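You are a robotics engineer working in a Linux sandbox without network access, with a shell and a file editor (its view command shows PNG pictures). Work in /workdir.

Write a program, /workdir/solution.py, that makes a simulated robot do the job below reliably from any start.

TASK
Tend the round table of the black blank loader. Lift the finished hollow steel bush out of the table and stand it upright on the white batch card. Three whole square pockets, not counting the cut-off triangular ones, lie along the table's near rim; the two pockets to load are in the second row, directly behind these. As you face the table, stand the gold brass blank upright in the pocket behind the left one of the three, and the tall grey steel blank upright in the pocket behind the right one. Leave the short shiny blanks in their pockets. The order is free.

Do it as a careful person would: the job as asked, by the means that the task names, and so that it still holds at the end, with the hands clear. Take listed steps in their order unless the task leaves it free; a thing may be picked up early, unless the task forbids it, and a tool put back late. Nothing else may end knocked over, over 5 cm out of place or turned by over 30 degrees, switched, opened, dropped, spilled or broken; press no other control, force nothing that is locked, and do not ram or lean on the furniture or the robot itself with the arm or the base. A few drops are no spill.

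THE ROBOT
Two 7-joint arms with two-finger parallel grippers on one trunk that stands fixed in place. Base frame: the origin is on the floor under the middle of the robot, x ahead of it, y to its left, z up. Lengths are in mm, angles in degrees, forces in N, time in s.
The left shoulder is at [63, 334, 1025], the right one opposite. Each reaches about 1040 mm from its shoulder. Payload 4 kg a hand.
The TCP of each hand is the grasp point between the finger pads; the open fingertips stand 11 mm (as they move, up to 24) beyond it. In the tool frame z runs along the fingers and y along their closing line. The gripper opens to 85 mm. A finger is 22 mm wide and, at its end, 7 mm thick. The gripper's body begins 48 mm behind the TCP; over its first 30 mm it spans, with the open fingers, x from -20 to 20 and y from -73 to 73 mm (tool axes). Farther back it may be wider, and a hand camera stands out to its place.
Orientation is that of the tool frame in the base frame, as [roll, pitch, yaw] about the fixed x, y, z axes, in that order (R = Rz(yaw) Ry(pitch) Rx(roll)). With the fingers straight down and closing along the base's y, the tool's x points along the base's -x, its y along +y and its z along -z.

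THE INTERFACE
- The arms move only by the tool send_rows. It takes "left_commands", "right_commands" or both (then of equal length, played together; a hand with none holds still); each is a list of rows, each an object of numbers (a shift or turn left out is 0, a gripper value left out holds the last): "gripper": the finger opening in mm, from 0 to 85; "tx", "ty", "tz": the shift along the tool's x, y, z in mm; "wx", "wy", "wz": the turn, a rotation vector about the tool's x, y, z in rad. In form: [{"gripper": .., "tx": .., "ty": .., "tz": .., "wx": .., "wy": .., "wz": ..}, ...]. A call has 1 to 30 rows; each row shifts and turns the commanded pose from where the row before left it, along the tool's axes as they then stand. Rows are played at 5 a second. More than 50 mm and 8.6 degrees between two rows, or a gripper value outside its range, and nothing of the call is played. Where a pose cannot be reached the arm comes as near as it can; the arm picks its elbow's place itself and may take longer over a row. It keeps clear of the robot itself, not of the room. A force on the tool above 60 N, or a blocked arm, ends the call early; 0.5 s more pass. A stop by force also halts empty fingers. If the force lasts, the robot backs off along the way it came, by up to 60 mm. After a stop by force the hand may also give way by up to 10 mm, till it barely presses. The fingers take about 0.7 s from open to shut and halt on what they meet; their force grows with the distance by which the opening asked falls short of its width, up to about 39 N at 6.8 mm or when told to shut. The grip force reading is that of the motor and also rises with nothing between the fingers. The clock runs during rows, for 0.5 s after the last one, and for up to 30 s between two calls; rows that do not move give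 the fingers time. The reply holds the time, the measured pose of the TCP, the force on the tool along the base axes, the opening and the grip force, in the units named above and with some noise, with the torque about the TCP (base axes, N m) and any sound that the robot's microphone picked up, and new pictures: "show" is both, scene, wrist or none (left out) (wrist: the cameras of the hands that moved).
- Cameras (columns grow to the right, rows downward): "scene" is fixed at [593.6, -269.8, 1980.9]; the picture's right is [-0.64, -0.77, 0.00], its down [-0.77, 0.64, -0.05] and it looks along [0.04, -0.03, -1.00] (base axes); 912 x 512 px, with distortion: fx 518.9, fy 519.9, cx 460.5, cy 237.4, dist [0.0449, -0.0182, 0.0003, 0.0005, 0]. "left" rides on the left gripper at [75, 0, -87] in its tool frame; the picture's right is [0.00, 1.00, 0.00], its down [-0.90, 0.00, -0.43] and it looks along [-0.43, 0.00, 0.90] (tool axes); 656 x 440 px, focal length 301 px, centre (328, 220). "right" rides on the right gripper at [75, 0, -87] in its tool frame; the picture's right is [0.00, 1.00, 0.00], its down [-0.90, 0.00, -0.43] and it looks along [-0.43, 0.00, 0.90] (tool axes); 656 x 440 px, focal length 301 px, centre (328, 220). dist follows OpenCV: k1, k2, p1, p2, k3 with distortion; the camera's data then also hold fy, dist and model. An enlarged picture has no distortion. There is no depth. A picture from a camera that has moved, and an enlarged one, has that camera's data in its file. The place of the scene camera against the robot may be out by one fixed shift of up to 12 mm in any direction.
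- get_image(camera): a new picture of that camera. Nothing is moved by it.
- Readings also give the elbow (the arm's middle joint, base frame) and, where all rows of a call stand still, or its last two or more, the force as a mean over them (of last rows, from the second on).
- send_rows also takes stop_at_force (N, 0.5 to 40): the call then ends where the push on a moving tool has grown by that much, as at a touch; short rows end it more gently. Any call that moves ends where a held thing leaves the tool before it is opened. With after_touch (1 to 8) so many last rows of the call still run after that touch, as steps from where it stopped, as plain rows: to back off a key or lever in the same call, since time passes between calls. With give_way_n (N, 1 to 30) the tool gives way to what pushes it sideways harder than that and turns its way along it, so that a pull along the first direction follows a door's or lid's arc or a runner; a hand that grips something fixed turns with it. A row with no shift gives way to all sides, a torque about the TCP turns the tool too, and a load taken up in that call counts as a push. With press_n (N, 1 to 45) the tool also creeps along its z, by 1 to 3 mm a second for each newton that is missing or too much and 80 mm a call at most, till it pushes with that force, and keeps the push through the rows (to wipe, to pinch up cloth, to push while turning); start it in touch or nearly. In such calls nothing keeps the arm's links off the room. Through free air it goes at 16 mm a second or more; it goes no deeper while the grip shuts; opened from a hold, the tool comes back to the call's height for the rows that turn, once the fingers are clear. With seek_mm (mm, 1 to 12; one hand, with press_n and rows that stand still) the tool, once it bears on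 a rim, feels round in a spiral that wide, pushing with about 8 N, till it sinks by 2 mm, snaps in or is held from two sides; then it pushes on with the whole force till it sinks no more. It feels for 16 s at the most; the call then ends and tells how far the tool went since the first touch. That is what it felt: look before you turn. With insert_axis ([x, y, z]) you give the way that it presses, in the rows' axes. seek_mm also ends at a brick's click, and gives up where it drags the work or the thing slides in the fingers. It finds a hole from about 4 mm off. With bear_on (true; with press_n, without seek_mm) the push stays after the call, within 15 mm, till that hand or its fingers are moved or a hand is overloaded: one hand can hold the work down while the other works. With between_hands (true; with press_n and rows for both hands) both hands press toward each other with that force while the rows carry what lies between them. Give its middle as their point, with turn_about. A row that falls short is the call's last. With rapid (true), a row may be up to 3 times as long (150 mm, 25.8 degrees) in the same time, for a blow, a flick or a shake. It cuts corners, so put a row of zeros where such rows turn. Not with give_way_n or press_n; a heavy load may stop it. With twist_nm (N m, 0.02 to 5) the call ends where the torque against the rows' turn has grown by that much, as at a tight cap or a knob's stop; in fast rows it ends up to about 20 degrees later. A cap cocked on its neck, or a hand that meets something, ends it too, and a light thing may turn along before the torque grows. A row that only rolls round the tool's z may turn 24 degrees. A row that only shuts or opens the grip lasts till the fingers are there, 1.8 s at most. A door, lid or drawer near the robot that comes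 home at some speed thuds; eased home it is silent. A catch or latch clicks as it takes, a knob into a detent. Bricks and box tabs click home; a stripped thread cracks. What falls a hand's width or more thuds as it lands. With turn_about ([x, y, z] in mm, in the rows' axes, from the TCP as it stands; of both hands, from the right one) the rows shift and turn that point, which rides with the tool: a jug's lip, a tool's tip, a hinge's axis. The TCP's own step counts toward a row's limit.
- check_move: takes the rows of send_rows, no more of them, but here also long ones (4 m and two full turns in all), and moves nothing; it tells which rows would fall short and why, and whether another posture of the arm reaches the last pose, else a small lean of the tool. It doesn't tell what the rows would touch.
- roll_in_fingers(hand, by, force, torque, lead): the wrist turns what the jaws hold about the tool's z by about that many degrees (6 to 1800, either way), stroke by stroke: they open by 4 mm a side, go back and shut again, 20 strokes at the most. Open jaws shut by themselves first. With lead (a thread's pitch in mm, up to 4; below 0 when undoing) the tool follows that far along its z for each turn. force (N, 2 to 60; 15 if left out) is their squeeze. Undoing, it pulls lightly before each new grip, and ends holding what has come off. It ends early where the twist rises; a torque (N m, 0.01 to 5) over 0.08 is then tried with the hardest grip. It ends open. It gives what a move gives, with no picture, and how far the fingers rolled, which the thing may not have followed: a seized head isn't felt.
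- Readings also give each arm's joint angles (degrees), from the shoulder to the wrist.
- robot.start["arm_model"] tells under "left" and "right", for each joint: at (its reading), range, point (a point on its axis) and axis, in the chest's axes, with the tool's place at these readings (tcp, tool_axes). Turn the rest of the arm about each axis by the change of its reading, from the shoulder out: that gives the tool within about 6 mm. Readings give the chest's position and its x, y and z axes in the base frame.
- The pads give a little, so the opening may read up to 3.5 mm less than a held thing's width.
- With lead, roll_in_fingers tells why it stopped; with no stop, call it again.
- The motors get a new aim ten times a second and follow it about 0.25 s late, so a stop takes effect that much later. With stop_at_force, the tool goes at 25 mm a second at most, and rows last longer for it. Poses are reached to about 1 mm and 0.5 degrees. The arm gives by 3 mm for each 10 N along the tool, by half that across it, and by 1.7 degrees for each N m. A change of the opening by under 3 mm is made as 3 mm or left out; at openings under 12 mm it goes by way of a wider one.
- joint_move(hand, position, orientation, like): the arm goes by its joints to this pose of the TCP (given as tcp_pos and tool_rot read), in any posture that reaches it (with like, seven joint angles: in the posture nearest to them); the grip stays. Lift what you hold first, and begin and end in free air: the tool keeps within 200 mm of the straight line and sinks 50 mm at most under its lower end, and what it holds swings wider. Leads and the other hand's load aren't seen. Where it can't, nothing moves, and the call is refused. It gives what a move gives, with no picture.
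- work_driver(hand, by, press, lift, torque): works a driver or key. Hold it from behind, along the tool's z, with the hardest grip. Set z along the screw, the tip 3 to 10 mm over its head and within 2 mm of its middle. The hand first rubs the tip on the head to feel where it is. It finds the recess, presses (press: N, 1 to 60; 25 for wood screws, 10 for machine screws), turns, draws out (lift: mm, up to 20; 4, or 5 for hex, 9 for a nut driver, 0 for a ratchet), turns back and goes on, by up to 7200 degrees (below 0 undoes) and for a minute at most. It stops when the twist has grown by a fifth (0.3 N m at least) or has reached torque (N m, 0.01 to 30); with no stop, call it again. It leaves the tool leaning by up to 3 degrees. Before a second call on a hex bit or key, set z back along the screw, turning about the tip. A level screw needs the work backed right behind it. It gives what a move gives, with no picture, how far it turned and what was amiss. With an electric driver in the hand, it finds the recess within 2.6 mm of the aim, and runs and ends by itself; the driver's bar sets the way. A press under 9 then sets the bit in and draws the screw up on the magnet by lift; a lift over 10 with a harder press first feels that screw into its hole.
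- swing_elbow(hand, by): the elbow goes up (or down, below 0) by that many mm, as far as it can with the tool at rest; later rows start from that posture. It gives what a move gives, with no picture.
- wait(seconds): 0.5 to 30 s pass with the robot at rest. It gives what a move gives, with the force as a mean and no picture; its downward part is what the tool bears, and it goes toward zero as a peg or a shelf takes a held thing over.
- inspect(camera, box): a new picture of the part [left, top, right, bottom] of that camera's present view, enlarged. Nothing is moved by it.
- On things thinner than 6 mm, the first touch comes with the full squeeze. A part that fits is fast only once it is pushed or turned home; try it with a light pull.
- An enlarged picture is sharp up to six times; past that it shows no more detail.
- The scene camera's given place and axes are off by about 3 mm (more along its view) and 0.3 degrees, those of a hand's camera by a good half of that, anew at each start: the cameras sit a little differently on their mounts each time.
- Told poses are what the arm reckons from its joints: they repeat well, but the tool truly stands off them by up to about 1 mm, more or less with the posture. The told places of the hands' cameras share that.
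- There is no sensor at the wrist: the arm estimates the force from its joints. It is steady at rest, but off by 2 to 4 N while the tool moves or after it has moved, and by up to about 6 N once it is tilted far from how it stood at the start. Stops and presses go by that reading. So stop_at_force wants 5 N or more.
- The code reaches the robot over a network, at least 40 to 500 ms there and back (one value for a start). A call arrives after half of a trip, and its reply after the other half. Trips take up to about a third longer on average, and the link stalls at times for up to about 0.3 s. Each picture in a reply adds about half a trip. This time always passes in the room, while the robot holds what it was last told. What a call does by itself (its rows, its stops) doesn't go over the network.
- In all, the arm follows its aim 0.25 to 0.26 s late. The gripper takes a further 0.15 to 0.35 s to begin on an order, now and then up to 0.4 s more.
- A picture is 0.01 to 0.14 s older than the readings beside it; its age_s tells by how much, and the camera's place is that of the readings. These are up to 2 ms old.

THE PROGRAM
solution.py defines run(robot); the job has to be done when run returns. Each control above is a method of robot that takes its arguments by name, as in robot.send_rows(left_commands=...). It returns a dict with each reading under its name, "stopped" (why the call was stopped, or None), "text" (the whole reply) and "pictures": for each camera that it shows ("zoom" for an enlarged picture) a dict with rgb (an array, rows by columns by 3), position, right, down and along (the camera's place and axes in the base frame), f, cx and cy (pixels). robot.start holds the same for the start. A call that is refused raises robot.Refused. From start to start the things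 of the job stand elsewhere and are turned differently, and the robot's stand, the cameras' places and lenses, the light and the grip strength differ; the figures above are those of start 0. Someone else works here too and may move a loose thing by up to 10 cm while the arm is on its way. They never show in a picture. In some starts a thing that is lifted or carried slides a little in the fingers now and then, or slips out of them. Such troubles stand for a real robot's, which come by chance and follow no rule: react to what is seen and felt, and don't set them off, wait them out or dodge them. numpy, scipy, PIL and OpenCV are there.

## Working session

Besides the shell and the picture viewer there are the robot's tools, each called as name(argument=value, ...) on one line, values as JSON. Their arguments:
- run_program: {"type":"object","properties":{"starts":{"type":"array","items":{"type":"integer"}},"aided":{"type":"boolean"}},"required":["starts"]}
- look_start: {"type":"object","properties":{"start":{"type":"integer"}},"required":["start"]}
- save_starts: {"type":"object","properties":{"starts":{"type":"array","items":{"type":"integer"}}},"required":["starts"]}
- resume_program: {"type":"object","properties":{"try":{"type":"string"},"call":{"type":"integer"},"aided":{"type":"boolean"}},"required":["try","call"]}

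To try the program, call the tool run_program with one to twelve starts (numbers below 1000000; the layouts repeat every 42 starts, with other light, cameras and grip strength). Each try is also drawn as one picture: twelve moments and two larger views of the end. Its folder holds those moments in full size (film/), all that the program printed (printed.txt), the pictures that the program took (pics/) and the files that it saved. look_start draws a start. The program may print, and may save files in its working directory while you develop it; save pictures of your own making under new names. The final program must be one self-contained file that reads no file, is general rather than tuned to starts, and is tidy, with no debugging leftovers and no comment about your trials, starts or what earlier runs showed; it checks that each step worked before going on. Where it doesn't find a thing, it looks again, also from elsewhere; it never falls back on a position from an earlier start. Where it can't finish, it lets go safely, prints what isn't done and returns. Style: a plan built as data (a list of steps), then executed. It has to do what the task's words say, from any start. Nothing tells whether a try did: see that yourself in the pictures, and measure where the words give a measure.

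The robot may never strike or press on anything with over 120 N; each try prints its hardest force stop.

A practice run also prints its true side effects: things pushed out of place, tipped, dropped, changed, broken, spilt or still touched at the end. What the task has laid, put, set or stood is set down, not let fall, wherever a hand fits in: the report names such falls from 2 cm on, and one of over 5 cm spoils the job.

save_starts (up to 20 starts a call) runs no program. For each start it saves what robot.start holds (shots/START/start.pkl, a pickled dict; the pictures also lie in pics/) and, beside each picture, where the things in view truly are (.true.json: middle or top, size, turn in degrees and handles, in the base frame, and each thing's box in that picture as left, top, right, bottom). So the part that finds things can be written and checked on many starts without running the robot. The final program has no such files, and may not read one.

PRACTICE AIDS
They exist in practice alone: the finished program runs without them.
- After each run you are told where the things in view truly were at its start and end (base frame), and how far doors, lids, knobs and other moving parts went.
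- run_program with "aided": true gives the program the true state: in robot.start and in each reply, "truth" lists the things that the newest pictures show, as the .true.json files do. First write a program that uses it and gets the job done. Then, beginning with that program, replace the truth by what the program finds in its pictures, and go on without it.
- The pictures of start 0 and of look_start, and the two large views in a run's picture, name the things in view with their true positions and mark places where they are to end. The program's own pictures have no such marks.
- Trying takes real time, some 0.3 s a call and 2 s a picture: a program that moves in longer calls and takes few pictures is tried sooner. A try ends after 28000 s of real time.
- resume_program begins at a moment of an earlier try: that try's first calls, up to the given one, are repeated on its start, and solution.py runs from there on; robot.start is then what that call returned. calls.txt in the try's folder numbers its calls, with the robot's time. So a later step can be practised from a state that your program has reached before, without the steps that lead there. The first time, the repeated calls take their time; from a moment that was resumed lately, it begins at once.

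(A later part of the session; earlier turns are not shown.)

```bash
cd /workdir && ls && cat mk.sh && wc -l src/*.py && cat src/4_job.py
```

```text
a1.py
a2.py
base.py
d1.py
d2.py
ds.py
e1.py
e2.py
e3.py
e4.py
e5.py
e6.py
e7.py
e8.py
ed.py
ev.py
f1.py
f2.py
f3.py
f4.py
g1.py
g2.py
g3.py
lg.py
lg.sh
log.txt
mk.sh
pics
runs
s1.py
sc.py
sh.py
shots
shw.sh
sol.py
solution.py
sq.py
src
src_008
src_010
src_013
start0
t1.py
t2.py
t3.py
t5.py
t6.py
t7.py
th.py
tl.py
u.py
v
w1.py
w2.py
w3.py
w4.py
cd /workdir; cat src/[1-4]*.py > sol.py; if [ "$1" = final ]; then cp sol.py solution.py; else cat sol.py src/9_dev.py $1 > solution.py; fi
  121 src/1_head.py
  396 src/2_vision.py
  363 src/3_plan.py
  604 src/4_job.py
   88 src/9_dev.py
 1572 total
# ---------------------------------------------------------------- the robot

class Trouble(Exception):
    """An attempt went wrong; looking again and trying anew may help."""


class Hopeless(Trouble):
    """Another attempt at the same step would end the same way."""


# Poses in free air with their joint angles, for each arm with its wrist bent down or up.
POSTURES = {
    ("left", "down"): (tool_pose((400, 480, 1200), 0, 45), (35, -22, 0, 110, 30, 50, 0)),
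    ("left", "up"): (tool_pose((600, 400, 1020), 10, 60), (0, 14, 0, 130, 0, -28, 0)),
    ("right", "down"): (tool_pose((420, -360, 1200), 0, 50), (-10, -26, 0, 117, 0, 39, 0)),
    ("right", "up"): (tool_pose((600, -350, 1020), 0, 60), (0, 14, 0, 130, 0, -28, 0)),
}


class Arm:
    """One arm with its camera. Its poses are in the frame that from_base leads to."""

    def __init__(self, robot, side):
        self.robot, self.side = robot, side
        self.from_base = np.eye(4)
        self.wrist = None
        self.note(robot.start)

    def note(self, reply):
        self.measured = frame(reply[f"{self.side}_tcp_pos"], turn("xyz", reply[f"{self.side}_tool_rot"]))
        self.aim = self.measured
        self.gap, self.elbow = reply[f"{self.side}_finger_gap"], reply[f"{self.side}_elbow"]
        self.joints = reply[f"{self.side}_joint angles"]

    @property
    def pose(self):
        return self.from_base @ self.measured

    @property
    def shoulder(self):
        return apply(self.from_base, SHOULDERS[self.side])

    def is_at(self, pose, distance=4.0):
        return apart(self.pose, pose, distance, 3.0) < 1

    def has_flipped(self):
        """Whether the shoulder or the wrist has gone through its straight position, toward its joints' limits."""
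        return abs(self.joints[2]) > 100 or (self.joints[5] > 0) != (self.wrist == "down")

    def send(self, rows, **options):
        reply = self.robot.send_rows(**{f"{self.side}_commands": rows}, **options)
        self.note(reply)
        return reply["stopped"]

    def move(self, corners, pace, touch=None):
        """Go straight from corner to corner at pace mm a row; tell why it stopped, if it did."""
        poses = [self.aim]
        for corner in corners:
            poses += between(poses[-1], inverse(self.from_base) @ corner, pace, 7.0)
        size = 30 if touch else 10
        for first in range(0, len(poses) - 1, size):
            batch = poses[first:first + size + 1]
            steps = [inverse(a) @ b for a, b in zip(batch, batch[1:])]
            rows = [dict(zip(("tx", "ty", "tz", "wx", "wy", "wz"),
                             np.r_[step[:3, 3], Rotation.from_matrix(step[:3, :3]).as_rotvec()].tolist()))
                    for step in steps]
            stopped = self.send(rows, **({"stop_at_force": touch} if touch else {}))
            if stopped:
                return stopped
            if not self.is_at(self.from_base @ batch[-1], 6.0):
                return "the arm fell short"
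            # Rows go on from the commanded pose, which the measured one only scatters round.
            self.aim = blend(batch[-1], self.measured, 0.35)
            if not touch:
                self.raise_elbow()
        return None

    def withdraw(self, grasp):
        inside = (inverse(grasp) @ self.pose)[2, 3] + RUN_IN
        self.move([backed_off(self.pose, max(inside, 0.0)), stand_off(grasp)], 12)

    def raise_elbow(self):
        """The elbow drifts aside as the tool moves, while the planning counts on its being high."""
        wrists, forearm, _ = forearms(self.measured[None], np.array(SHOULDERS[self.side]))
        sunk = (wrists - FOREARM * forearm)[0, 2] - self.elbow[2]
        if sunk > 30:
            with suppress(self.robot.Refused):
                self.note(self.robot.swing_elbow(hand=self.side, by=float(sunk - 5)))

    def grip(self, gap):
        if gap == 0 or abs(gap - self.gap) > 3:
            aim = self.aim
            self.send([{"gripper": float(gap)}])
            self.aim = aim

    def take_posture(self, wrist):
        pose, joints = POSTURES[self.side, wrist]
        angles = Rotation.from_matrix(pose[:3, :3]).as_euler("xyz", degrees=True)
        self.note(self.robot.joint_move(hand=self.side, position=pose[:3, 3].tolist(),
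                                        orientation=angles.tolist(), like=list(joints)))
        self.wrist = wrist

    def picture(self):
        return self.robot.get_image(camera=self.side)["pictures"][self.side]

    def view(self, picture=None, hidden=()):
        """What the camera sees past the hand."""
        boxes = [apply(self.pose, lattice(*spans)) for *spans, _ in hand_boxes(self.gap)[:7]]
        return View(picture or self.picture(), self.from_base, boxes + list(hidden))


# ---------------------------------------------------------------- the job

# A step puts a part in a place; one that only makes way for another step is void once that is done.
Step = namedtuple("Step", "part place makes_way_for", defaults=[None])
POCKETS = {"left pocket": PITCH, "right pocket": -PITCH}
LAY_BY = -325.0         # where on the lane a part waits: out of the others' way, and well clear of the table
HAND_OVER = 225.0       # where on the lane both hands reach with ease

# The bush has to make room for the brass blank, and on the card it would stand in that blank's way.
PLAN = [
    Step(STEEL, "right pocket"),
    Step(BUSH, "ledge", makes_way_for=Step(BRASS, "left pocket")),
    Step(BRASS, "left pocket"),
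    Step(BUSH, "card"),
]

# Places to look from: hand, position, heading and lean.
LOOKOUTS = [
    ("right", (-200, 0, 160), 0, 42),
    ("left", (-270, 620, 170), -10, 42),
    ("left", (-190, 740, 120), 0, 45),
    ("left", (-285, 540, 110), -10, 28),
    ("right", (-290, 270, 110), 20, 35),
    ("right", (-280, 40, 110), 0, 28),
    ("right", (-260, -330, 140), -10, 30),
]
SEEN = 0.58             # least score of a part that counts as found
SEEN_CLOSE = 0.4        # the same from close by, where small errors of the camera weigh more
SEEN_TUMBLED, SEEN_TUMBLED_AGAIN = 0.38, 0.28
SEEN_HELD = 0.5
SEEN_CARD, SEEN_CARD_AGAIN = 0.75, 0.5
SEEN_LOADER = 0.4
HARD = 16.0             # the cost of a transfer that takes an arm near its limits
ATTEMPTS = 12           # for each step
ROUNDS = 3              # through the plan

# A part in a hand: its pose in the tool frame, and how far off the hand's camera sees that pose.
Hold = namedtuple("Hold", "arm part held camera_error")


class Job:
    def __init__(self, robot):
        self.robot = robot
        self.arms = {side: Arm(robot, side) for side in ("right", "left")}
        self.parts = {}                         # where each part was last seen
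        self.missing = {STEEL, BRASS, BUSH}     # parts that have to be looked for
        self.card = None
        self.holding = None
        self.working = "right"                  # the arm that has the turn

    # ----- looking

    def find_loader(self):
        for arm in reversed(self.arms.values()):
            home = POSTURES[arm.side, "down"][0]
            arm.move([frame(home[:3, 3] - (40, 0, 0), arm.pose[:3, :3])], 40)
            arm.grip(WIDE_OPEN)
            arm.take_posture("down")
        arm = self.arms["right"]
        for shift in ((0, 0, 0), (0, -150, 40), (0, 120, 40), (60, 0, 0)):
            if any(shift):
                arm.move([frame(shift) @ POSTURES["right", "down"][0]], 40)
            score, place = find_loader(arm.view())
            if score > SEEN_LOADER:
                break
        else:
            raise Hopeless("the round table was not found")
        self.use_loader_frame(place)
        self.travel(arm, tool_pose(*LOOKOUTS[0][1:]))
        score, place = find_loader(View(arm.picture(), np.eye(4)), place)
        if score > SEEN_LOADER * 0.6:
            self.use_loader_frame(place)

    def use_loader_frame(self, place):
        for arm in self.arms.values():
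            arm.from_base = inverse(frame((place[0], place[1], POCKET_HEIGHT), turn("z", place[2])))

    def views(self):
        """Look from one place after another for as long as the card or a part is missing."""
        for side, *lookout in LOOKOUTS:
            if self.card is not None and not self.missing:
                return
            arm = self.take_turn(side, "down")
            self.travel(arm, tool_pose(*lookout))
            arm.grip(WIDE_OPEN)
            view = arm.view()
            self.note_card(view)
            yield view

    def views_round(self, point):
        """Look at a point from close by, straight on and from its sides."""
        arm = self.take_turn("left" if point[1] > POSTS[0][1] else "right", "down")
        poses = np.array([tool_pose(point + (-back, aside, 125), 0, 30)
                          for back, aside in ((80, 0), (80, -110), (80, 110), (130, -60), (130, 60), (160, 0))])
        in_reach = np.isfinite(strain(poses, Reach(arm.side, arm.shoulder, "down")))
        for pose in poses[in_reach & (hand_room(poses, WIDE_OPEN, self.parts) > 15)][:3]:
            self.travel(arm, pose)
            arm.grip(WIDE_OPEN)
            yield arm.view()

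    def survey(self):
        """Search for the card and the missing parts. One that was seen before may have tumbled."""
        leads = {part: [] for part in self.missing & set(self.parts)}
        for view in self.views():
            ahead = view.position + view.axes[:, 2] * (view.position[2] + 50) / -view.axes[2, 2]
            for part in sorted(self.missing):
                if not self.note_part(part, find_upright(view, part, ahead, 330)) and part in leads:
                    leads[part] += self.unclaimed(part, find_tumbled([view], part, ahead, 330, ["ledge"]))
        for part in sorted(self.missing & set(leads)):
            self.follow_leads(part, np.array([(*middle_of(part, pose), score) for score, pose in leads[part]]))

    def follow_leads(self, part, leads):
        """Much looks like a tumbled part from afar, so the likeliest places get a close look."""
        points = [lead[:3] for lead in peaks(leads, lambda batch: batch[:, 3], 60, 4)]
        uphill, left, _ = on_table(middle_of(part, self.parts[part]))
        if abs(left) < 3 * PITCH:
            downhill = table_pose((uphill - PITCH) / 2, left, PLATE_TOP)[:3, 3]
            points.insert(0 if over_table(self.parts[part]) else 2, downhill)
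        matches = []
        for point in points:
            views = list(self.views_round(point))
            if any(self.note_part(part, find_upright(view, part, point, 85)) for view in views):
                return
            matches += find_tumbled(views, part, point, 85) if len(views) > 1 else []
            if self.note_part(part, matches):
                return
        self.note_part(part, matches, SEEN_TUMBLED)

    def review(self):
        """See that each part is still where it was left; one that is not counts as missing."""
        self.missing.update(self.parts)
        for view in self.views():
            for part in sorted(self.missing & set(self.parts)):
                self.note_part(part, find_upright(view, part, middle_of(part, self.parts[part]), 15))

    def unclaimed(self, part, matches):
        """The matches that are not some other part."""
        taken = [middle_of(*other) for other in self.others(part).items() if other[0] not in self.missing]
        return [(score, pose) for score, pose in matches
                if all(np.linalg.norm(middle_of(part, pose) - other) > 27 for other in taken)]

    def note_part(self, part, matches, least=SEEN):
        """Take the best of the matches if it is good enough, and tell whether it is."""
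        score, pose = best_of(self.unclaimed(part, matches))
        if score >= least:
            self.parts[part] = pose
            self.missing.discard(part)
        return score >= least

    def note_card(self, view):
        """Near its last place the card counts even when the hand hides some of it."""
        score, pose = find_card(view)
        if score >= SEEN_CARD or (score >= SEEN_CARD_AGAIN and self.card is not None
                                  and np.linalg.norm((pose - self.card)[:3, 3]) < 115):
            self.card = pose

    def look_again(self, view, part, least=SEEN):
        """Update where a part is, and with it any other that shows up away from its last place."""
        for other, pose in self.others(part).items():
            if not has_fallen(pose) and not over_table(pose):
                self.note_part(other, find_upright(view, other, pose[:3, 3], 115, ["ledge"]), SEEN + 0.1)
        last = self.parts[part]
        near = middle_of(part, last)
        if slant_of(last) > 2:
            match = fit_tumbled([view], part, "pocket" if over_table(last) else "ledge", near, last[:3, 2])
            found = self.note_part(part, [match], SEEN_TUMBLED_AGAIN)
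        else:
            in_place = find_upright(view, part, near, 15)
            found = (self.note_part(part, in_place) or self.note_part(part, find_upright(view, part, near, 130))
                     or self.note_part(part, in_place, least))
        if not found:
            self.missing.add(part)
            raise Trouble(f"the {part.name} is not where it was")

    def others(self, part):
        return {other: pose for other, pose in self.parts.items() if other != part}

    # ----- moving with an empty hand

    def travel(self, arm, pose):
        for _ in range(3):
            if arm.is_at(pose) or not arm.move(free_way(arm.pose, pose, arm.gap, arm.shoulder, self.parts), 30):
                return
        arm.wrist = None
        raise Trouble(f"the {arm.side} arm did not get where it was sent")

    def park(self, arm):
        home = arm.from_base @ POSTURES[arm.side, "down"][0]
        if arm.wrist == "down" and arm.is_at(home):
            return
        for axes in (home[:3, :3], None, home[:3, :3], None):
            goal = frame(home[:3, 3], arm.pose[:3, :3] if axes is None else axes)
            arm.move(free_way(arm.pose, goal, arm.gap, arm.shoulder, self.parts), 30)
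            if np.linalg.norm((arm.pose - home)[:3, 3]) < 120:
                arm.take_posture("down")
                return
        raise Trouble(f"the {arm.side} arm did not get home")

    def take_turn(self, side, wrist):
        """Only one arm works at a time; the other waits at home. The wrist changes its bend in free air."""
        for arm in sorted(self.arms.values(), key=lambda arm: arm.side == side):
            if arm.side != side or arm.wrist != wrist or arm.has_flipped():
                self.park(arm)
        if self.arms[side].wrist != wrist:
            self.arms[side].take_posture(wrist)
        self.working = side
        return self.arms[side]

    def reach_out(self, reach, pose):
        """Bring a hand to a pose; if the arm flips on the way, once more from home."""
        for _ in range(2):
            arm = self.take_turn(reach.side, reach.wrist)
            self.travel(arm, pose)
            if not arm.has_flipped():
                break
        return arm

    # ----- where parts go

    def free_spots(self, part, near):
        """Places on the lane that are clear of the card and of other parts, the nearest first."""
        spots = [np.array([LANE, y, LEDGE_TOP]) for y in np.arange(LAY_BY, LEDGE_LEFT - 70, 25)]
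        spots = [spot for spot in spots if off_card(self.card, spot) > part.flange + 12
                 and abs(spot[1] - POSTS[0][1]) > 70
                 and all(np.linalg.norm(spot - middle_of(*other)) > 95 for other in self.others(part).items())]
        return [frame(spot) for spot in sorted(spots, key=lambda spot: abs(spot[1] - near))]

    def goals(self, step):
        if step.place in POCKETS:
            return [table_pose(0, POCKETS[step.place], 0)]
        if step.place == "card":
            return [frame(self.card[:3, 3] - (shift, 0, 0)) for shift in (0, 10)]
        return self.free_spots(step.part, LAY_BY)[:12:3]

    def holds(self, step):
        if step.makes_way_for and self.holds(step.makes_way_for):
            return True
        pose = self.parts.get(step.part)
        if pose is None or step.part in self.missing or has_fallen(pose):
            return False
        if step.place in POCKETS:
            return in_pocket(pose) and off_pocket(POCKETS[step.place], pose[:3, 3]) < 0
        if step.place == "card":
            return self.card is not None and off_card(self.card, pose[:3, 3]) < -step.part.flange
        return not over_table(pose) and pose[1, 3] < 30

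    def is_free(self, part, column):
        """Whether no other part is in a column's second pocket; the bush starts in the table."""
        return BUSH in self.parts and all(off_pocket(column, middle_of(*other)) > 10
                                          for other in self.others(part).items())

    def can_stand(self, part, pose):
        """Whether a held part can go straight down onto the ledge."""
        column = np.linspace((*pose[:2, 3], LEDGE_TOP + 30), middle_of(part, pose) + (0, 0, 15), 5)
        return (not has_fallen(pose) and pose[0, 3] > LEDGE_FRONT + part.flange
                and room_at(column, self.others(part)).min() > part.flange)

    def best_transfer(self, part, goals):
        """The easiest transfer to the first of these goals that a hand has a way to."""
        for goal in goals:
            plans = [plan_transfer(part, self.parts[part], goal, arm.shoulder, arm.side, self.others(part), self.card)
                     for arm in self.arms.values()]
            if any(plans):
                return min(filter(None, plans), key=lambda plan: plan.cost + 3 * (plan.reach.side != self.working))
        return None

    def choose(self, step):
        """The transfer for a step; if there is none or only a hard one, one that brings the part to a better place."""
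        part, start = step.part, self.parts[step.part]
        transfer = None if has_fallen(start) and not over_table(start) else self.best_transfer(part, self.goals(step))
        if start[1, 3] > POSTS[0][1] and not has_fallen(start) and (transfer is None or transfer.cost > HARD):
            transfer = self.best_transfer(part, self.free_spots(part, HAND_OVER)[:3]) or transfer
        nearby = self.free_spots(part, middle_of(part, start)[1] - (0 if has_fallen(start) else 100))
        transfer = transfer or self.best_transfer(part, nearby[:12:2])
        if transfer is None and has_fallen(start) and not over_table(start):
            transfer = self.best_transfer(part, better_lies(part, start))
        if transfer is None:
            self.missing.add(part)
            raise Trouble(f"no hand has a clear way with the {part.name}")
        return transfer

    # ----- handling

    def approach(self, step):
        """Bring open fingers round the part. It is looked at all the way, since it may be moved."""
        part = step.part
        for _ in range(6):
            transfer = self.choose(step)
            planned = middle_of(part, self.parts[part])
            grasp = transfer.stages[0].poses[0] @ inverse(transfer.held)
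            arm = self.reach_out(transfer.reach, stand_off(grasp))
            arm.grip(opening(part, transfer.held))
            for back, pace, touch in ((RUN_IN, 13, None), (0, 5, 12), (None, None, None)):
                try:
                    self.look_again(arm.view(), part, SEEN if back == RUN_IN else SEEN_CLOSE)
                    shift = middle_of(part, self.parts[part]) - planned
                    if np.linalg.norm(shift) > 7:
                        break
                    if back is None:
                        return arm, transfer
                    stopped = arm.move([frame(shift) @ backed_off(grasp, back)], pace, touch)
                    if stopped:
                        raise Trouble(f"on the way to the {part.name}: {stopped}")
                except Trouble:
                    arm.withdraw(grasp)
                    raise
            arm.withdraw(grasp)
        raise Trouble(f"the {part.name} does not stay in place")

    def turn_round(self, arm, transfer):
        """Bring a lying part into a better lie, hardly lifting it."""
        arm.grip(0)
        for stage in transfer.stages[1:]:
            if arm.move([pose @ inverse(transfer.held) for pose in stage.poses], stage.pace, stage.touch):
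                return

    def close_on(self, arm, part, transfer):
        arm.grip(0)
        score, seen = find_held(View(arm.picture(), inverse(arm.measured)), part, transfer.held, can_swing=False)
        if abs(arm.gap - 2 * part.radius) > 4 or score < SEEN_HELD:
            self.release(arm, part, transfer.held)
            raise Trouble(f"the fingers did not close on the {part.name}")
        # The part still rests and the fingers centre it, so it can be off one way only; the rest is the camera's error.
        free = (0, 0, 1) if has_fallen(self.parts[part]) else (1, 0, 0)
        held = transfer.held @ frame((inverse(transfer.held) @ seen)[:3, 3] * free)
        self.holding = Hold(arm, part, held, seen @ inverse(held))

    def check_hold(self, picture):
        """Update how the part sits in the fingers; tell whether it has shifted."""
        arm, part, held, camera_error = self.holding
        if arm.gap < 2 * part.radius - 6:
            self.lose()
        score, seen = find_held(View(picture, inverse(arm.measured)), part, camera_error @ held)
        now = inverse(camera_error) @ seen
        if score < SEEN_HELD or apart(held, now, 3.0, 3.0) < 1:
            return False
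        if apart(held, now, 27.0, 25.0) > 1:
            raise Trouble(f"the {part.name} has slid off the pads")
        self.holding = self.holding._replace(held=now)
        return True

    def lose(self):
        arm, part, held, _ = self.holding
        self.holding = None
        self.parts[part] = arm.pose @ held
        self.missing.add(part)
        arm.grip(opening(part, held))
        arm.move([frame((0, 0, 70)) @ arm.pose], 15)
        raise Trouble(f"the {part.name} slipped out of the fingers")

    def carry(self, step, transfer):
        """Follow the stages and tell where to set the part down: close by, for a new grip, if it has slid.

        The way is planned anew when the part shifts, the hand is stopped or the card is moved.
        """
        arm, part, first_held, _ = self.holding
        _, *stages, last = transfer.stages
        stops = 0
        for _ in range(120):
            goal = last.poses[0]
            if not stages:
                return goal
            stage = stages.pop(0)
            stopped = arm.move([pose @ inverse(self.holding.held) for pose in stage.poses], stage.pace, stage.touch)
            picture = arm.picture()
            goals = [goal] if self.check_hold(picture) or stopped else []
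            here = arm.pose @ self.holding.held
            if apart(first_held, self.holding.held, 7, 8) > 1:
                if self.can_stand(part, here):
                    return righted(here, LEDGE_TOP)
                if goals and over_table(here) and not over_table(goal) and self.is_free(part, column_of(here)):
                    goals.insert(0, table_pose(0, column_of(here), 0))
            stops += bool(stopped)
            if stops > 6:
                break
            if step.place == "card" and off_card(self.card, goal[:3, 3]) < 0 and off_card(self.card, here[:3, 3]) < 110:
                box = lattice(*[(-part.flange, part.flange)] * 2, (0, part.height))
                self.note_card(arm.view(picture, [apply(here, box)]))
                if off_card(self.card, goal[:3, 3]) > -part.flange - 5:
                    goals = self.goals(step)
            if goals:
                _, *stages, last = self.replan(goals + self.free_spots(part, here[1, 3])[:4], transfer.reach).stages
        arm.wrist = None
        raise Trouble(f"the {part.name} did not get to its place")

    def replan(self, goals, reach):
        arm, part, held, _ = self.holding
        here, others = arm.pose @ held, self.others(part)
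        start = standing(here[:3, 3], here[:3, 2])
        for goal in goals:
            goal = standing(goal[:3, 3], goal[:3, 2])
            stages = way(part, start, goal, others, self.card)
            transfer = choose_spins(part, held, start, stages, goal, reach, others, arm.pose)
            if transfer:
                return transfer
        raise Trouble(f"there is no clear way on with the {part.name}")

    def set_down(self, goal):
        """Lower the part until it bears on its place."""
        arm, part = self.holding[:2]
        depth = 7.0
        for _ in range(8):
            touched = arm.move([goal @ frame((0, 0, -depth)) @ inverse(self.holding.held)], 3, 7)
            self.check_hold(arm.picture())
            offset = inverse(goal) @ arm.pose @ self.holding.held
            if angle_between(offset[:3, 2], UP) > 5 or np.linalg.norm(offset[:2, 3]) > 6:
                arm.move([goal @ frame((0, 0, max(offset[2, 3], 0) + 6)) @ inverse(self.holding.held)], 3)
            elif touched and offset[2, 3] < 6:
                return
            elif not touched:
                depth += 3
        raise Trouble(f"the {part.name} did not come to rest")

    def release(self, arm, part, held):
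        arm.grip(opening(part, held))
        self.holding = None
        arm.withdraw(arm.pose)

    def let_go(self):
        """Put down whatever is held, as gently as may be."""
        if self.holding is None:
            return
        arm, part, held, _ = self.holding
        for _ in range(2):
            arm.move([frame((0, 0, LEDGE_TOP - arm.pose[2, 3])) @ arm.pose], 4, 8)
        self.parts[part] = arm.pose @ held
        self.missing.add(part)
        self.release(arm, part, held)

    # ----- the steps

    def attempt(self, step):
        if step.part in self.missing or self.card is None:
            self.survey()
        if step.part in self.missing or self.card is None:
            raise Hopeless(f"the {step.part.name if self.card is not None else 'card'} was not found")
        if self.holds(step):
            return
        if step.place in POCKETS and not self.is_free(step.part, POCKETS[step.place]):
            raise Hopeless("the pocket was not seen to be free")
        arm, transfer = self.approach(step)
        goal = transfer.stages[-1].poses[-1]
        if has_fallen(goal):
            self.turn_round(arm, transfer)
        else:
            self.close_on(arm, step.part, transfer)
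            goal = self.carry(step, transfer)
            self.set_down(goal)
        self.parts[step.part] = goal
        self.release(arm, step.part, transfer.held)
        view = arm.view()
        self.note_card(view)
        self.look_again(view, step.part)

    def do(self, step):
        for _ in range(ATTEMPTS):
            if self.holds(step):
                return
            try:
                self.attempt(step)
            except (Trouble, self.robot.Refused) as trouble:
                print(f"{step.part.name} to the {step.place}: {trouble}")
                self.let_go()
                if isinstance(trouble, Hopeless):
                    return

    def execute(self, plan):
        self.find_loader()
        for _ in range(ROUNDS):
            for step in plan:
                self.do(step)
            self.review()
            if all(self.holds(step) for step in plan):
                return

    def stand_clear(self):
        with suppress(Trouble, self.robot.Refused):
            self.let_go()
        for arm in self.arms.values():
            with suppress(Trouble, self.robot.Refused):
                self.park(arm)


def run(robot):
    job = Job(robot)
    try:
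        job.execute(PLAN)
    except (Trouble, robot.Refused) as trouble:
        print(f"Giving up: {trouble}")
    job.stand_clear()
    for step in PLAN:
        if not step.makes_way_for and not job.holds(step):
            print(f"Not done: {step.part.name} to the {step.place}")
```

```bash
cd /workdir && cat src/1_head.py src/3_plan.py
```

```text
"""Tend the blank loader: the bush goes onto the batch card, two blanks go into their pockets.

Lengths are in mm and angles in degrees. Once the loader is found, everything is reckoned in the
loader frame: its origin is on the floor of the middle pocket of the second row, x points level
into the loader, y to the left and z up. A part's pose is its foot, with z along its axis.
"""
from collections import namedtuple
from contextlib import suppress
from functools import lru_cache
from itertools import product

import cv2
import numpy as np
from scipy.ndimage import map_coordinates
from scipy.spatial.transform import Rotation

Part = namedtuple("Part", "name radius height bore flange gold")
STEEL = Part("steel blank", 20.0, 60.0, 0.0, 20.0, False)
BRASS = Part("brass blank", 15.0, 80.0, 0.0, 15.0, True)
BUSH = Part("bush", 16.0, 40.0, 10.3, 19.5, False)
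CHAMFER, FLANGE_HEIGHT = 0.8, 7.0

# The loader's build. The round table slopes toward the robot; a grid plate with a pin on each
# crossing stands over its floor. A level ledge runs in front of it, a curved guard round its sides.
POCKET_HEIGHT = 916.0
SLOPE = 15.0
PITCH, POCKET_HALF = 92.0, 29.0
UNDERSIDE, PLATE_TOP, PIN_TOP, PIN_RADIUS = -8.0, 18.0, 34.0, 7.0
RIM_CENTRE, RIM_OUTER, RIM_INNER = 414.0, 576.0, 531.0
LEDGE_TOP, LEDGE_FRONT, LEDGE_RIGHT, LEDGE_LEFT = -96.0, -255.0, -668.0, 859.0
GUARD_CENTRE, GUARD_RADIUS = 464.0, 686.0
POSTS, POST_RADIUS = ((-132.0, 338.0), (-5.0, -490.0)), 16.0
CARD_HALF, CARD_THICKNESS = np.array([63.5, 38.0]), 2.0
UP = np.array([0.0, 0.0, 1.0])


# ---------------------------------------------------------------- geometry

def unit(vectors):
    return vectors / np.maximum(np.linalg.norm(vectors, axis=-1, keepdims=True), 1e-9)


def turn(axes, degrees):
    return Rotation.from_euler(axes, degrees, degrees=True).as_matrix()


def frame(origin=(0.0, 0.0, 0.0), axes=np.eye(3)):
    pose = np.eye(4)
    pose[:3, :3], pose[:3, 3] = axes, origin
    return pose


def apply(pose, points):
    return np.asarray(points, float) @ pose[:3, :3].T + pose[:3, 3]


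def inverse(pose):
    return frame(-pose[:3, :3].T @ pose[:3, 3], pose[:3, :3].T)


def angle_between(a, b):
    return np.degrees(np.arccos(np.clip(np.sum(unit(a) * unit(b), axis=-1), -1.0, 1.0)))


def standing(foot, axis=UP):
    """The pose at this foot whose z is tipped the shortest way onto the axis."""
    tip = unit(np.cross(UP, axis)) * np.radians(angle_between(UP, axis))
    return frame(foot, Rotation.from_rotvec(tip).as_matrix())


def righted(pose, height):
    """The pose tipped upright the shortest way, with its foot at this height."""
    return frame((*pose[:2, 3], height), standing(pose[:3, 3], pose[:3, 2])[:3, :3].T @ pose[:3, :3])


def rotation_from(a, b):
    return Rotation.from_matrix(a[:3, :3].T @ b[:3, :3]).as_rotvec()


def blend(a, b, share):
    return frame(a[:3, 3] + share * (b - a)[:3, 3],
                 a[:3, :3] @ Rotation.from_rotvec(share * rotation_from(a, b)).as_matrix())


def apart(a, b, distance, angle):
    """How far two poses are apart, in units of the given distance or angle, whichever makes more."""
    return max(np.linalg.norm((b - a)[:3, 3]) / distance, np.degrees(np.linalg.norm(rotation_from(a, b))) / angle)


def between(a, b, distance, angle):
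    """Evenly spaced poses from just after a up to b."""
    count = max(1, int(np.ceil(apart(a, b, distance, angle))))
    return [blend(a, b, (index + 1) / count) for index in range(count)]


def lattice(*ranges):
    return np.stack(np.meshgrid(*ranges, indexing="ij"), -1).reshape(-1, len(ranges)).astype(float)


TABLE = frame(axes=turn("y", -SLOPE))
TABLE_UP = TABLE[:3, 2]


def on_table(points):
    """Loader coordinates as table coordinates: uphill, left, and height over the pockets' floor."""
    return np.asarray(points) @ TABLE[:3, :3]


def rim_distance(table_points):
    return np.hypot(table_points[..., 0] - RIM_CENTRE, table_points[..., 1])


def guard_distance(points):
    return np.hypot(points[..., 0] - GUARD_CENTRE, points[..., 1])


def off_grid(values):
    """Offset from the nearest pocket's middle."""
    return values - PITCH * np.round(values / PITCH)


# ---------------------------------------------------------------- planning

SHOULDERS = {"left": (60.0, 333.0, 1025.0), "right": (60.0, -333.0, 1025.0)}
UPPER_ARM, FOREARM, WRIST_TO_TCP = 421.0, 314.0, 310.0
LEAST_SPAN, MOST_SPAN = 256.0, 650.0    # from shoulder to wrist
LANE = -203.0           # parts travel along this line of the ledge
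HOVER = 10.0            # this high over it
SKIM = PLATE_TOP + 8    # and this high over the pockets' floor
CLEARANCE = 2.0         # least room round the hand
RUN_IN = 42.0           # how far the open hand goes straight along its fingers
WIDE_OPEN = 85.0
SPINS = np.arange(-180.0, 180.0, 5.0)

# A stage is a straight stretch of a part's way; it ends with a look at the part in the fingers.
Stage = namedtuple("Stage", "poses pace touch")
Transfer = namedtuple("Transfer", "cost held stages reach")
# How an arm reaches out: with its wrist bent "up" from the forearm or "down".
Reach = namedtuple("Reach", "side shoulder wrist")


def tool_pose(position, heading, lean):
    """Fingers down, then leaned forward toward the heading, with the camera on top."""
    return frame(position, turn("z", heading) @ turn("y", -lean) @ np.diag([1.0, -1.0, -1.0]))


def span_of(part, held):
    """What the fingers close on: the part's thickness, or its length if they take it by its ends."""
    return part.height if abs(held[1, 2]) > 0.7 else 2 * part.radius


def opening(part, held):
    return min(span_of(part, held) + 20.0, WIDE_OPEN)


def hand_boxes(gap):
    """The hand as boxes in the tool frame: ranges of x, y and z, and how finely to sample them."""
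    tip = np.sqrt(57.2 ** 2 - (gap / 2 - 5.2) ** 2) - 32.3
    finger = [(11, 0, 8, 0, 16, 8), (11, 0, 15, 16, 38, 11), (19, 2, 32, 38, 72, 13)]
    boxes = [((-half, half), (side * (gap / 2 + inner), side * (gap / 2 + outer)), (tip - back, tip - front), grain)
             for side in (-1, 1) for half, inner, outer, front, back, grain in finger]
    return boxes + [((-20, 20), (-70, 70), (-100, -48), 14), ((-38, 38), (-22, 22), (-200, -85), 26),
                    ((-22, 22), (-38, 38), (-200, -85), 26), ((-60, -38), (-22, 22), (-122, -80), 15),
                    ((60, 98), (-23, 23), (-118, -78), 24), ((38, 78), (-46, 46), (-180, -125), 30),
                    ((-45, 45), (-45, 45), (-355, -200), 32)]


@lru_cache(None)
def hand_points(gap):
    return np.concatenate([lattice(*[np.linspace(a, b, int(np.ceil(abs(b - a) / grain)) + 1) for a, b in spans])
                           for *spans, grain in hand_boxes(gap)])


def distance_to_part(points, part, pose, radius):
    local = apply(inverse(pose), points)
    return np.maximum(np.hypot(local[..., 0], local[..., 1]) - radius,
                      np.abs(local[..., 2] - part.height / 2) - part.height / 2)


def room_at(points, others):
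    """Room from points to the loader and to other parts, with allowances for all but the flat faces."""
    x, y, z = np.moveaxis(points, -1, 0)
    table = on_table(points)
    height, from_pin = table[..., 2], off_grid(table[..., :2] + PITCH / 2)
    has_pin = (table[..., 0] > -PITCH) & (rim_distance(table[..., :2] - from_pin) < RIM_OUTER - 18)
    pin = np.maximum(height - PIN_TOP, np.hypot(from_pin[..., 0], from_pin[..., 1]) - PIN_RADIUS - 3) - 1
    rooms = [np.maximum(z - LEDGE_TOP, LEDGE_FRONT - 5 - x),
             np.maximum.reduce([height - PLATE_TOP, UNDERSIDE - 3 - height, rim_distance(table) - RIM_OUTER - 5]),
             np.where(has_pin, pin, np.inf),
             np.where((y > POSTS[0][1]) | (y < POSTS[1][1]), GUARD_RADIUS, np.inf)]
    rooms[-1] = np.abs(guard_distance(points) - rooms[-1]) - 14
    rooms += [np.hypot(x - post_x, y - post_y) - POST_RADIUS - 10 for post_x, post_y in POSTS]
    rooms += [distance_to_part(points, part, pose, part.flange) - 5 for part, pose in others.items()]
    return np.minimum.reduce(rooms)


def hand_room(tools, gap, others):
    tools = np.asarray(tools)
    points = hand_points(round(gap)) @ tools[:, :3, :3].transpose(0, 2, 1) + tools[:, None, :3, 3]
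    return room_at(points, others).min(1)


def forearms(tools, shoulder):
    """With the elbow at its highest: the wrists, the forearms' directions, and the level normals to their left."""
    wrists = tools[:, :3, 3] - WRIST_TO_TCP * tools[:, :3, 2]
    span, out = np.linalg.norm(wrists - shoulder, axis=1, keepdims=True), unit(wrists - shoulder)
    left = unit(np.cross(UP, out))
    drop = np.arccos(np.clip((FOREARM ** 2 + span ** 2 - UPPER_ARM ** 2) / (2 * FOREARM * span), -1, 1))
    return wrists, out * np.cos(drop) - np.cross(out, left) * np.sin(drop), left


def strain(tools, reach):
    """How near each tool pose takes the arm to its joints' limits or to a straight wrist; infinite beyond them."""
    def bearing(vectors, zero, quarter):
        return np.degrees(np.arctan2(np.sum(vectors * quarter, 1), np.sum(vectors * zero, 1)))

    wrists, forearm, left = forearms(tools, reach.shoulder)
    span, pointing = np.linalg.norm(wrists - reach.shoulder, axis=1), tools[:, :3, 2]
    hinge = unit(np.cross(forearm, pointing)) * (1 if reach.wrist == "down" else -1)
    bend, twist = angle_between(forearm, pointing), bearing(hinge, left, np.cross(forearm, left))
    roll = (bearing(-tools[:, :3, 1], hinge, np.cross(pointing, hinge)) + twist + 180) % 360 - 180 - twist
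    cost = (np.exp((300 - span) / 20) + np.exp((span - 620) / 25) + np.exp((bend - 95) / 8) + np.exp((15 - bend) / 8)
            + (twist / 120) ** 4 + (roll / 130) ** 4 + np.sum(pointing * left, 1) ** 2 / 2)
    possible = ((span > LEAST_SPAN) & (span < MOST_SPAN) & (bend > 12) & (bend < 108) & (np.abs(twist) < 160)
                & (np.abs(roll) < 162) & (wrists[:, 0] > reach.shoulder[0] + 100))
    return np.where(possible, cost, np.inf)


def backed_off(tool, distance):
    return tool @ frame((0, 0, -distance))


def stand_off(tool):
    """Where the hand looks from before and after a grasp; its fingers are higher than any part there."""
    return frame((0, 0, 35)) @ backed_off(tool, 75)


def over_table(pose):
    table = on_table(pose[:3, 3])
    return rim_distance(table) < RIM_OUTER + 10 and table[2] > -10


def in_pocket(pose):
    table = on_table(pose[:3, 3])
    return rim_distance(table) < RIM_INNER and -10 < table[2] < PLATE_TOP - 4


def slant_of(pose):
    return angle_between(pose[:3, 2], TABLE_UP if over_table(pose) else UP)


def has_fallen(pose):
    return slant_of(pose) > 20


def middle_of(part, pose):
    return apply(pose, (0, 0, part.height / 2))


def off_card(card, point):
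    return np.max(np.abs(apply(inverse(card), point)[:2]) - CARD_HALF)


def off_pocket(column, point):
    return np.max(np.abs(on_table(point)[:2] - (0, column))) - POCKET_HALF


def table_pose(uphill, left, height):
    return TABLE @ frame((uphill, left, height))


def column_of(pose):
    return PITCH * np.round((pose[1, 3] - PITCH / 4) / PITCH)


def track(part, column):
    """Poses from the lane up over the table's rim, and from there on to a column's second pocket.

    The part crosses the rim upright, then keeps low over the bar to the column's left and rounds the pin there.
    """
    bar, berth = column + PITCH / 2, PIN_RADIUS + part.flange + 8
    edge = RIM_CENTRE - np.sqrt(RIM_OUTER ** 2 - bar ** 2)
    x, _, z = table_pose(edge + 8, bar, PLATE_TOP)[:3, 3] + (0, 0, part.flange * np.tan(np.radians(SLOPE)) + 7)
    ascent = [(LANE, bar, LEDGE_TOP + part.height / 2), (x - part.flange - 30, bar, z - 2), (x, bar, z)]
    bend = [(-PITCH / 2 - berth * np.cos(arc), bar - berth * np.sin(arc)) for arc in np.linspace(0, np.pi / 2, 5)]
    spots = [(edge + 24, bar)] + bend + [(-PITCH / 4, column), (0, column)]
    return [frame(spot) for spot in ascent], [table_pose(*spot, SKIM) for spot in spots]


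def in_pairs(poses):
    return [Stage(poses[first:first + 2], 9, None) for first in range(0, len(poses), 2)]


def way_up(part, start):
    """Stages that free a part from a pocket or from under the rim, and turn it upright if it has fallen."""
    axis, foot = start[:3, 2], on_table(start[:3, 3])
    unwedged = frame(20 * TABLE_UP + 13 * (axis @ TABLE_UP) * axis) @ start
    if has_fallen(start):
        aside = min(0, LANE - 15 - middle_of(part, start)[0])
        freed = [unwedged] if over_table(start) else [frame((x, 0, 5)) @ start for x in (0, aside)]
        raised = frame(middle_of(part, freed[-1]) + (0, 0, part.height / 2), start[:3, :3])
        turning = [raised] + between(raised, frame(raised[:3, 3]), 20, 8)
        return [Stage(freed, 5, 14), Stage([pose @ frame((0, 0, -part.height / 2)) for pose in turning], 15, None)]
    if not over_table(start):
        if rim_distance(on_table(apply(start, (0, 0, 60)))) > RIM_OUTER + part.flange + 3:
            return []
        return [Stage([frame((x, start[1, 3], LEDGE_TOP + 4)) for x in (start[0, 3], LANE)], 5, 14)]
    if not in_pocket(start):
        return [Stage([table_pose(*foot[:2], max(foot[2], SKIM))], 6, None)]
    if slant_of(start) > 5:
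        return [Stage([unwedged, table_pose(*on_table(unwedged[:3, 3])[:2], SKIM)], 5, 14)]
    centre = foot[:2] - off_grid(foot[:2])
    centre[0] += max(0.0, rim_distance(centre) + POCKET_HALF - RIM_INNER) / 2
    # A flange may reach under the plate, so the part goes to the pocket's middle first.
    return [Stage([table_pose(*foot[:2], 2), table_pose(*centre, 3)], 3, None),
            Stage([table_pose(*centre, SKIM)], 5, 14)]


def way_along_ledge(part, start, end, others, card):
    """Stages along the lane: low over the ledge, and over anything in the way."""
    corners = [start, end]
    sense = np.sign(end[1] - start[1])
    slants = [abs(point[0] - LANE) for point in corners]
    if abs(end[1] - start[1]) > sum(slants):
        corners[1:1] = [(LANE, start[1] + sense * slants[0]), (LANE, end[1] - sense * slants[1])]
    corners = np.array(corners)
    run = np.r_[0, np.cumsum(np.linalg.norm(np.diff(corners, axis=0), axis=1))]
    marks = np.linspace(0, run[-1], int(np.ceil(run[-1] / 7.5)) + 1)
    spots = np.c_[np.interp(marks, run, corners[:, 0]), np.interp(marks, run, corners[:, 1]),
                  np.full(len(marks), LEDGE_TOP + HOVER)]
    for other, pose in others.items():
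        middle = middle_of(other, pose)
        extent = other.height / 2 if has_fallen(pose) else other.flange
        distance = np.linalg.norm(spots[:, :2] - middle[:2], axis=1)
        close = distance < min(extent + part.flange + 20, distance[0] - 2, distance[-1] - 2)
        if close.any() and not over_table(pose):
            close = np.convolve(close, np.ones(7))[3:-3] > 0
            spots[close, 2] = np.maximum(spots[close, 2], 2 * middle[2] - LEDGE_TOP + 15)
    # A part that slides down would drag the card along, so stages are short there and do not end over its edge.
    overlap = part.flange - np.array([off_card(card, spot) for spot in spots])
    length = np.cumsum(np.where(overlap > -4, 3, 1))
    stages, last = [Stage([frame(spots[0])], 16, None)], 0
    while last < len(spots) - 1:
        stops = np.flatnonzero(length <= length[last] + 12)[last + 1:]
        stop = max(stops, key=lambda index: (not -4 < overlap[index] < 12, index))
        stages.append(Stage([frame(spot) for spot in spots[stop:last:-2][::-1]], 18, None))
        last = stop
    return stages


def way(part, start, goal, others, card):
    """The stages from where a part is to just over its goal. None of them ends where the part could fall far."""
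    if has_fallen(goal):
        drawn_out = frame(middle_of(part, goal) - middle_of(part, start)) @ start
        return [Stage([frame((0, 0, 4)) @ pose for pose in (start, drawn_out, goal)], 5, 14)]
    stages = way_up(part, start)
    here = stages[-1].poses[-1] if stages else start
    if over_table(here):
        ascent, poses = track(part, column_of(here))
        nearest = np.argmin([np.linalg.norm((pose - here)[:3, 3]) for pose in poses])
        if over_table(goal) and column_of(goal) == column_of(here):
            return stages + in_pairs(poses[nearest:])
        stages += in_pairs(poses[nearest::-1]) + [Stage(ascent[::-1], 18, None)]
        here = ascent[0]
    if not over_table(goal):
        return stages + way_along_ledge(part, here[:2, 3], goal[:2, 3], others, card)
    ascent, poses = track(part, column_of(goal))
    return (stages + way_along_ledge(part, here[:2, 3], ascent[0][:2, 3], others, card)
            + [Stage(ascent[:1], 16, None), Stage(ascent[1:] + poses[:1], 16, None)] + in_pairs(poses[1:]))


def choose_spins(part, held, start, stages, goal, reach, others, holding=None):
    """Turn each pose of a way about the part's axis so that the hand is clear and the arm at ease."""
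    dense, last = [], start
    for stage in stages:
        dense.append([])
        for pose in stage.poses:
            dense[-1] += between(last, pose, 45, 15)
            last = pose
    poses = [start] + sum(dense, []) + [goal]
    spins = np.array([frame(axes=turn("z", spin)) for spin in SPINS])
    change = np.abs((SPINS[:, None] - SPINS + 180) % 360 - 180)
    totals, sources = np.zeros(len(SPINS)), []
    for index, pose in enumerate(poses):
        at_rest = index == len(poses) - 1 or (index == 0 and holding is None)
        most = 0 if index in (0, len(poses) - 1) or (index == 1 and holding is None) else 20
        options = totals + np.where(change <= most, (change / 12) ** 2, np.inf)
        sources.append(options.argmin(1))
        tools = pose @ spins @ inverse(held)
        totals = options.min(1) + (2 * strain(tools, reach) + strain(stand_off(tools), reach)
                                   if at_rest else strain(tools, reach) * 10 / len(poses))
        if index == 0 and holding is not None:
            totals += (angle_between(tools[:, :3, 1], holding[:3, 1]) / 6) ** 2
            continue
        live = np.flatnonzero(totals < totals.min() + 25)
        if not len(live):
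            return None
        room = np.full(len(SPINS), -1.0)
        if at_rest:
            run_in = [backed_off(tools[live], back) for back in (0, 12, 25, RUN_IN)] + [stand_off(tools[live])]
            room[live] = np.min([hand_room(stop, opening(part, held), others) for stop in run_in], 0)
        else:
            room[live] = hand_room(tools[live], span_of(part, held), others)
        totals += np.where(room >= CLEARANCE, 2 * np.exp(-np.abs(room) / 5), np.inf)
    if not np.isfinite(totals.min()):
        return None
    chosen = [totals.argmin()]
    for source in sources[:0:-1]:
        chosen.append(source[chosen[-1]])
    spun = iter([pose @ spins[index] for pose, index in zip(poses, chosen[::-1])])
    first = Stage([next(spun)], 5, None)
    middle = [stage._replace(poses=[next(spun) for _ in group]) for stage, group in zip(stages, dense)]
    return Transfer(totals.min(), held, [first] + middle + [Stage([next(spun)], 3, None)], reach)


def grips(part, start, goal):
    """Groups of ways to hold a part, the surest first: as deep as the fingertips' room allows.

    The fingers lean from the part's axis with the camera on top; at a lean below 0 it is underneath.
    """
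    def held(lean, height, set_back):
        return inverse(tool_pose((-set_back * np.sign(lean), 0, height), 0, lean))

    def tip_depth(lean):
        return 24 * abs(np.cos(np.radians(lean))) + 11 * abs(np.sin(np.radians(lean)))

    if has_fallen(goal):
        across = [tool_pose((0, 0, part.height / 2), 0, lean) for lean in (90, 60, 120, -90, -60, -120)]
        by_ends = [across[0] @ frame(axes=turn("z", roll)) for roll in (-90, 90)]
        for back in (9, 14, 20):
            yield [inverse(backed_off(tool, back)) for tool in across + by_ends]
    elif has_fallen(start):
        for room, inward in ((5, 0), (9, 0), (9, 0.2), (13, 0), (13, 0.2))[:5 if over_table(start) else 2]:
            for leans in ((75, -60, 60, -45), (88, -75, 45, -30, -10)):
                yield [held(lean, part.height * (1 - abs(lean) / 200 - inward),
                            tip_depth(90 - lean) + room - part.radius) for lean in leans]
    else:
        floor = PLATE_TOP if in_pocket(start) or in_pocket(goal) else part.height / 8
        for leans, extra in (((56, 63), 3), ((35, 48, 60), 7), ((15, 30, 45, 60), 15)):
            heights = [floor + extra + tip_depth(lean) for lean in leans]
            yield [held(lean, height, 6) for lean, height in zip(leans, heights) if height < part.height + 12]


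def plan_transfer(part, start, goal, shoulder, side, others, card):
    """The best grip and way to bring a part to its goal with one hand, or None."""
    starts = [start]
    if has_fallen(start) and not has_fallen(goal) and not part.bore:
        starts.append(standing(apply(start, (0, 0, part.height)), -start[:3, 2]))
    for rank, group in enumerate(grips(part, start, goal)):
        wrists = ("up", "down") if rank or has_fallen(start) else ("up",)
        plans = [choose_spins(part, held, pose, way(part, pose, goal, others, card), goal,
                              Reach(side, shoulder, wrist), others)
                 for pose, held, wrist in product(starts, group, wrists)]
        if any(plans):
            best = min(filter(None, plans), key=lambda plan: plan.cost)
            return best._replace(cost=best.cost + 5 * rank)
    return None


def better_lies(part, pose):
    """Poses on the lane for a part that lies badly for standing it up; best is an end toward the robot."""
    _, y, z = middle_of(part, pose)
    poses = [frame((LANE - 5, y, z), turn("z", angle) @ pose[:3, :3]) @ frame((0, 0, -part.height / 2))
             for angle in (-120, -80, -40, 40, 80, 120)]
    return sorted(poses, key=lambda pose: pose[0, 2] if part.bore else -abs(pose[0, 2]))


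def free_way(start, end, gap, shoulder, others):
    """Poses by which an empty hand gets from start to end with the most room, also from its own shoulder."""
    def raised(pose, x, z):
        return frame((min(pose[0, 3], x), pose[1, 3], max(pose[2, 3], z)), pose[:3, :3])

    def room(corners):
        poses = np.array([pose for a, b in zip([start] + corners, corners) for pose in between(a, b, 20, 8)])
        from_ends = np.min([np.linalg.norm((poses - stop)[:, :3, 3], axis=1) for stop in (start, end)], 0)
        span = np.linalg.norm(forearms(poses, shoulder)[0] - shoulder, axis=1)
        return min(0.0, np.min(hand_room(poses, gap, others) - np.minimum(0.3 * from_ends, 25)),
                   (span.min() - LEAST_SPAN) / 3)

    ways = [[end]] + [[raised(start, x, z), raised(end, x, z), end] for z in (40, 110) for x in (0, -240, -310)]
    ways.append([raised(start, 500, 110), raised(start, -310, 110), raised(end, -310, 110), raised(end, 500, 110), end])
    return max(ways, key=room)
```

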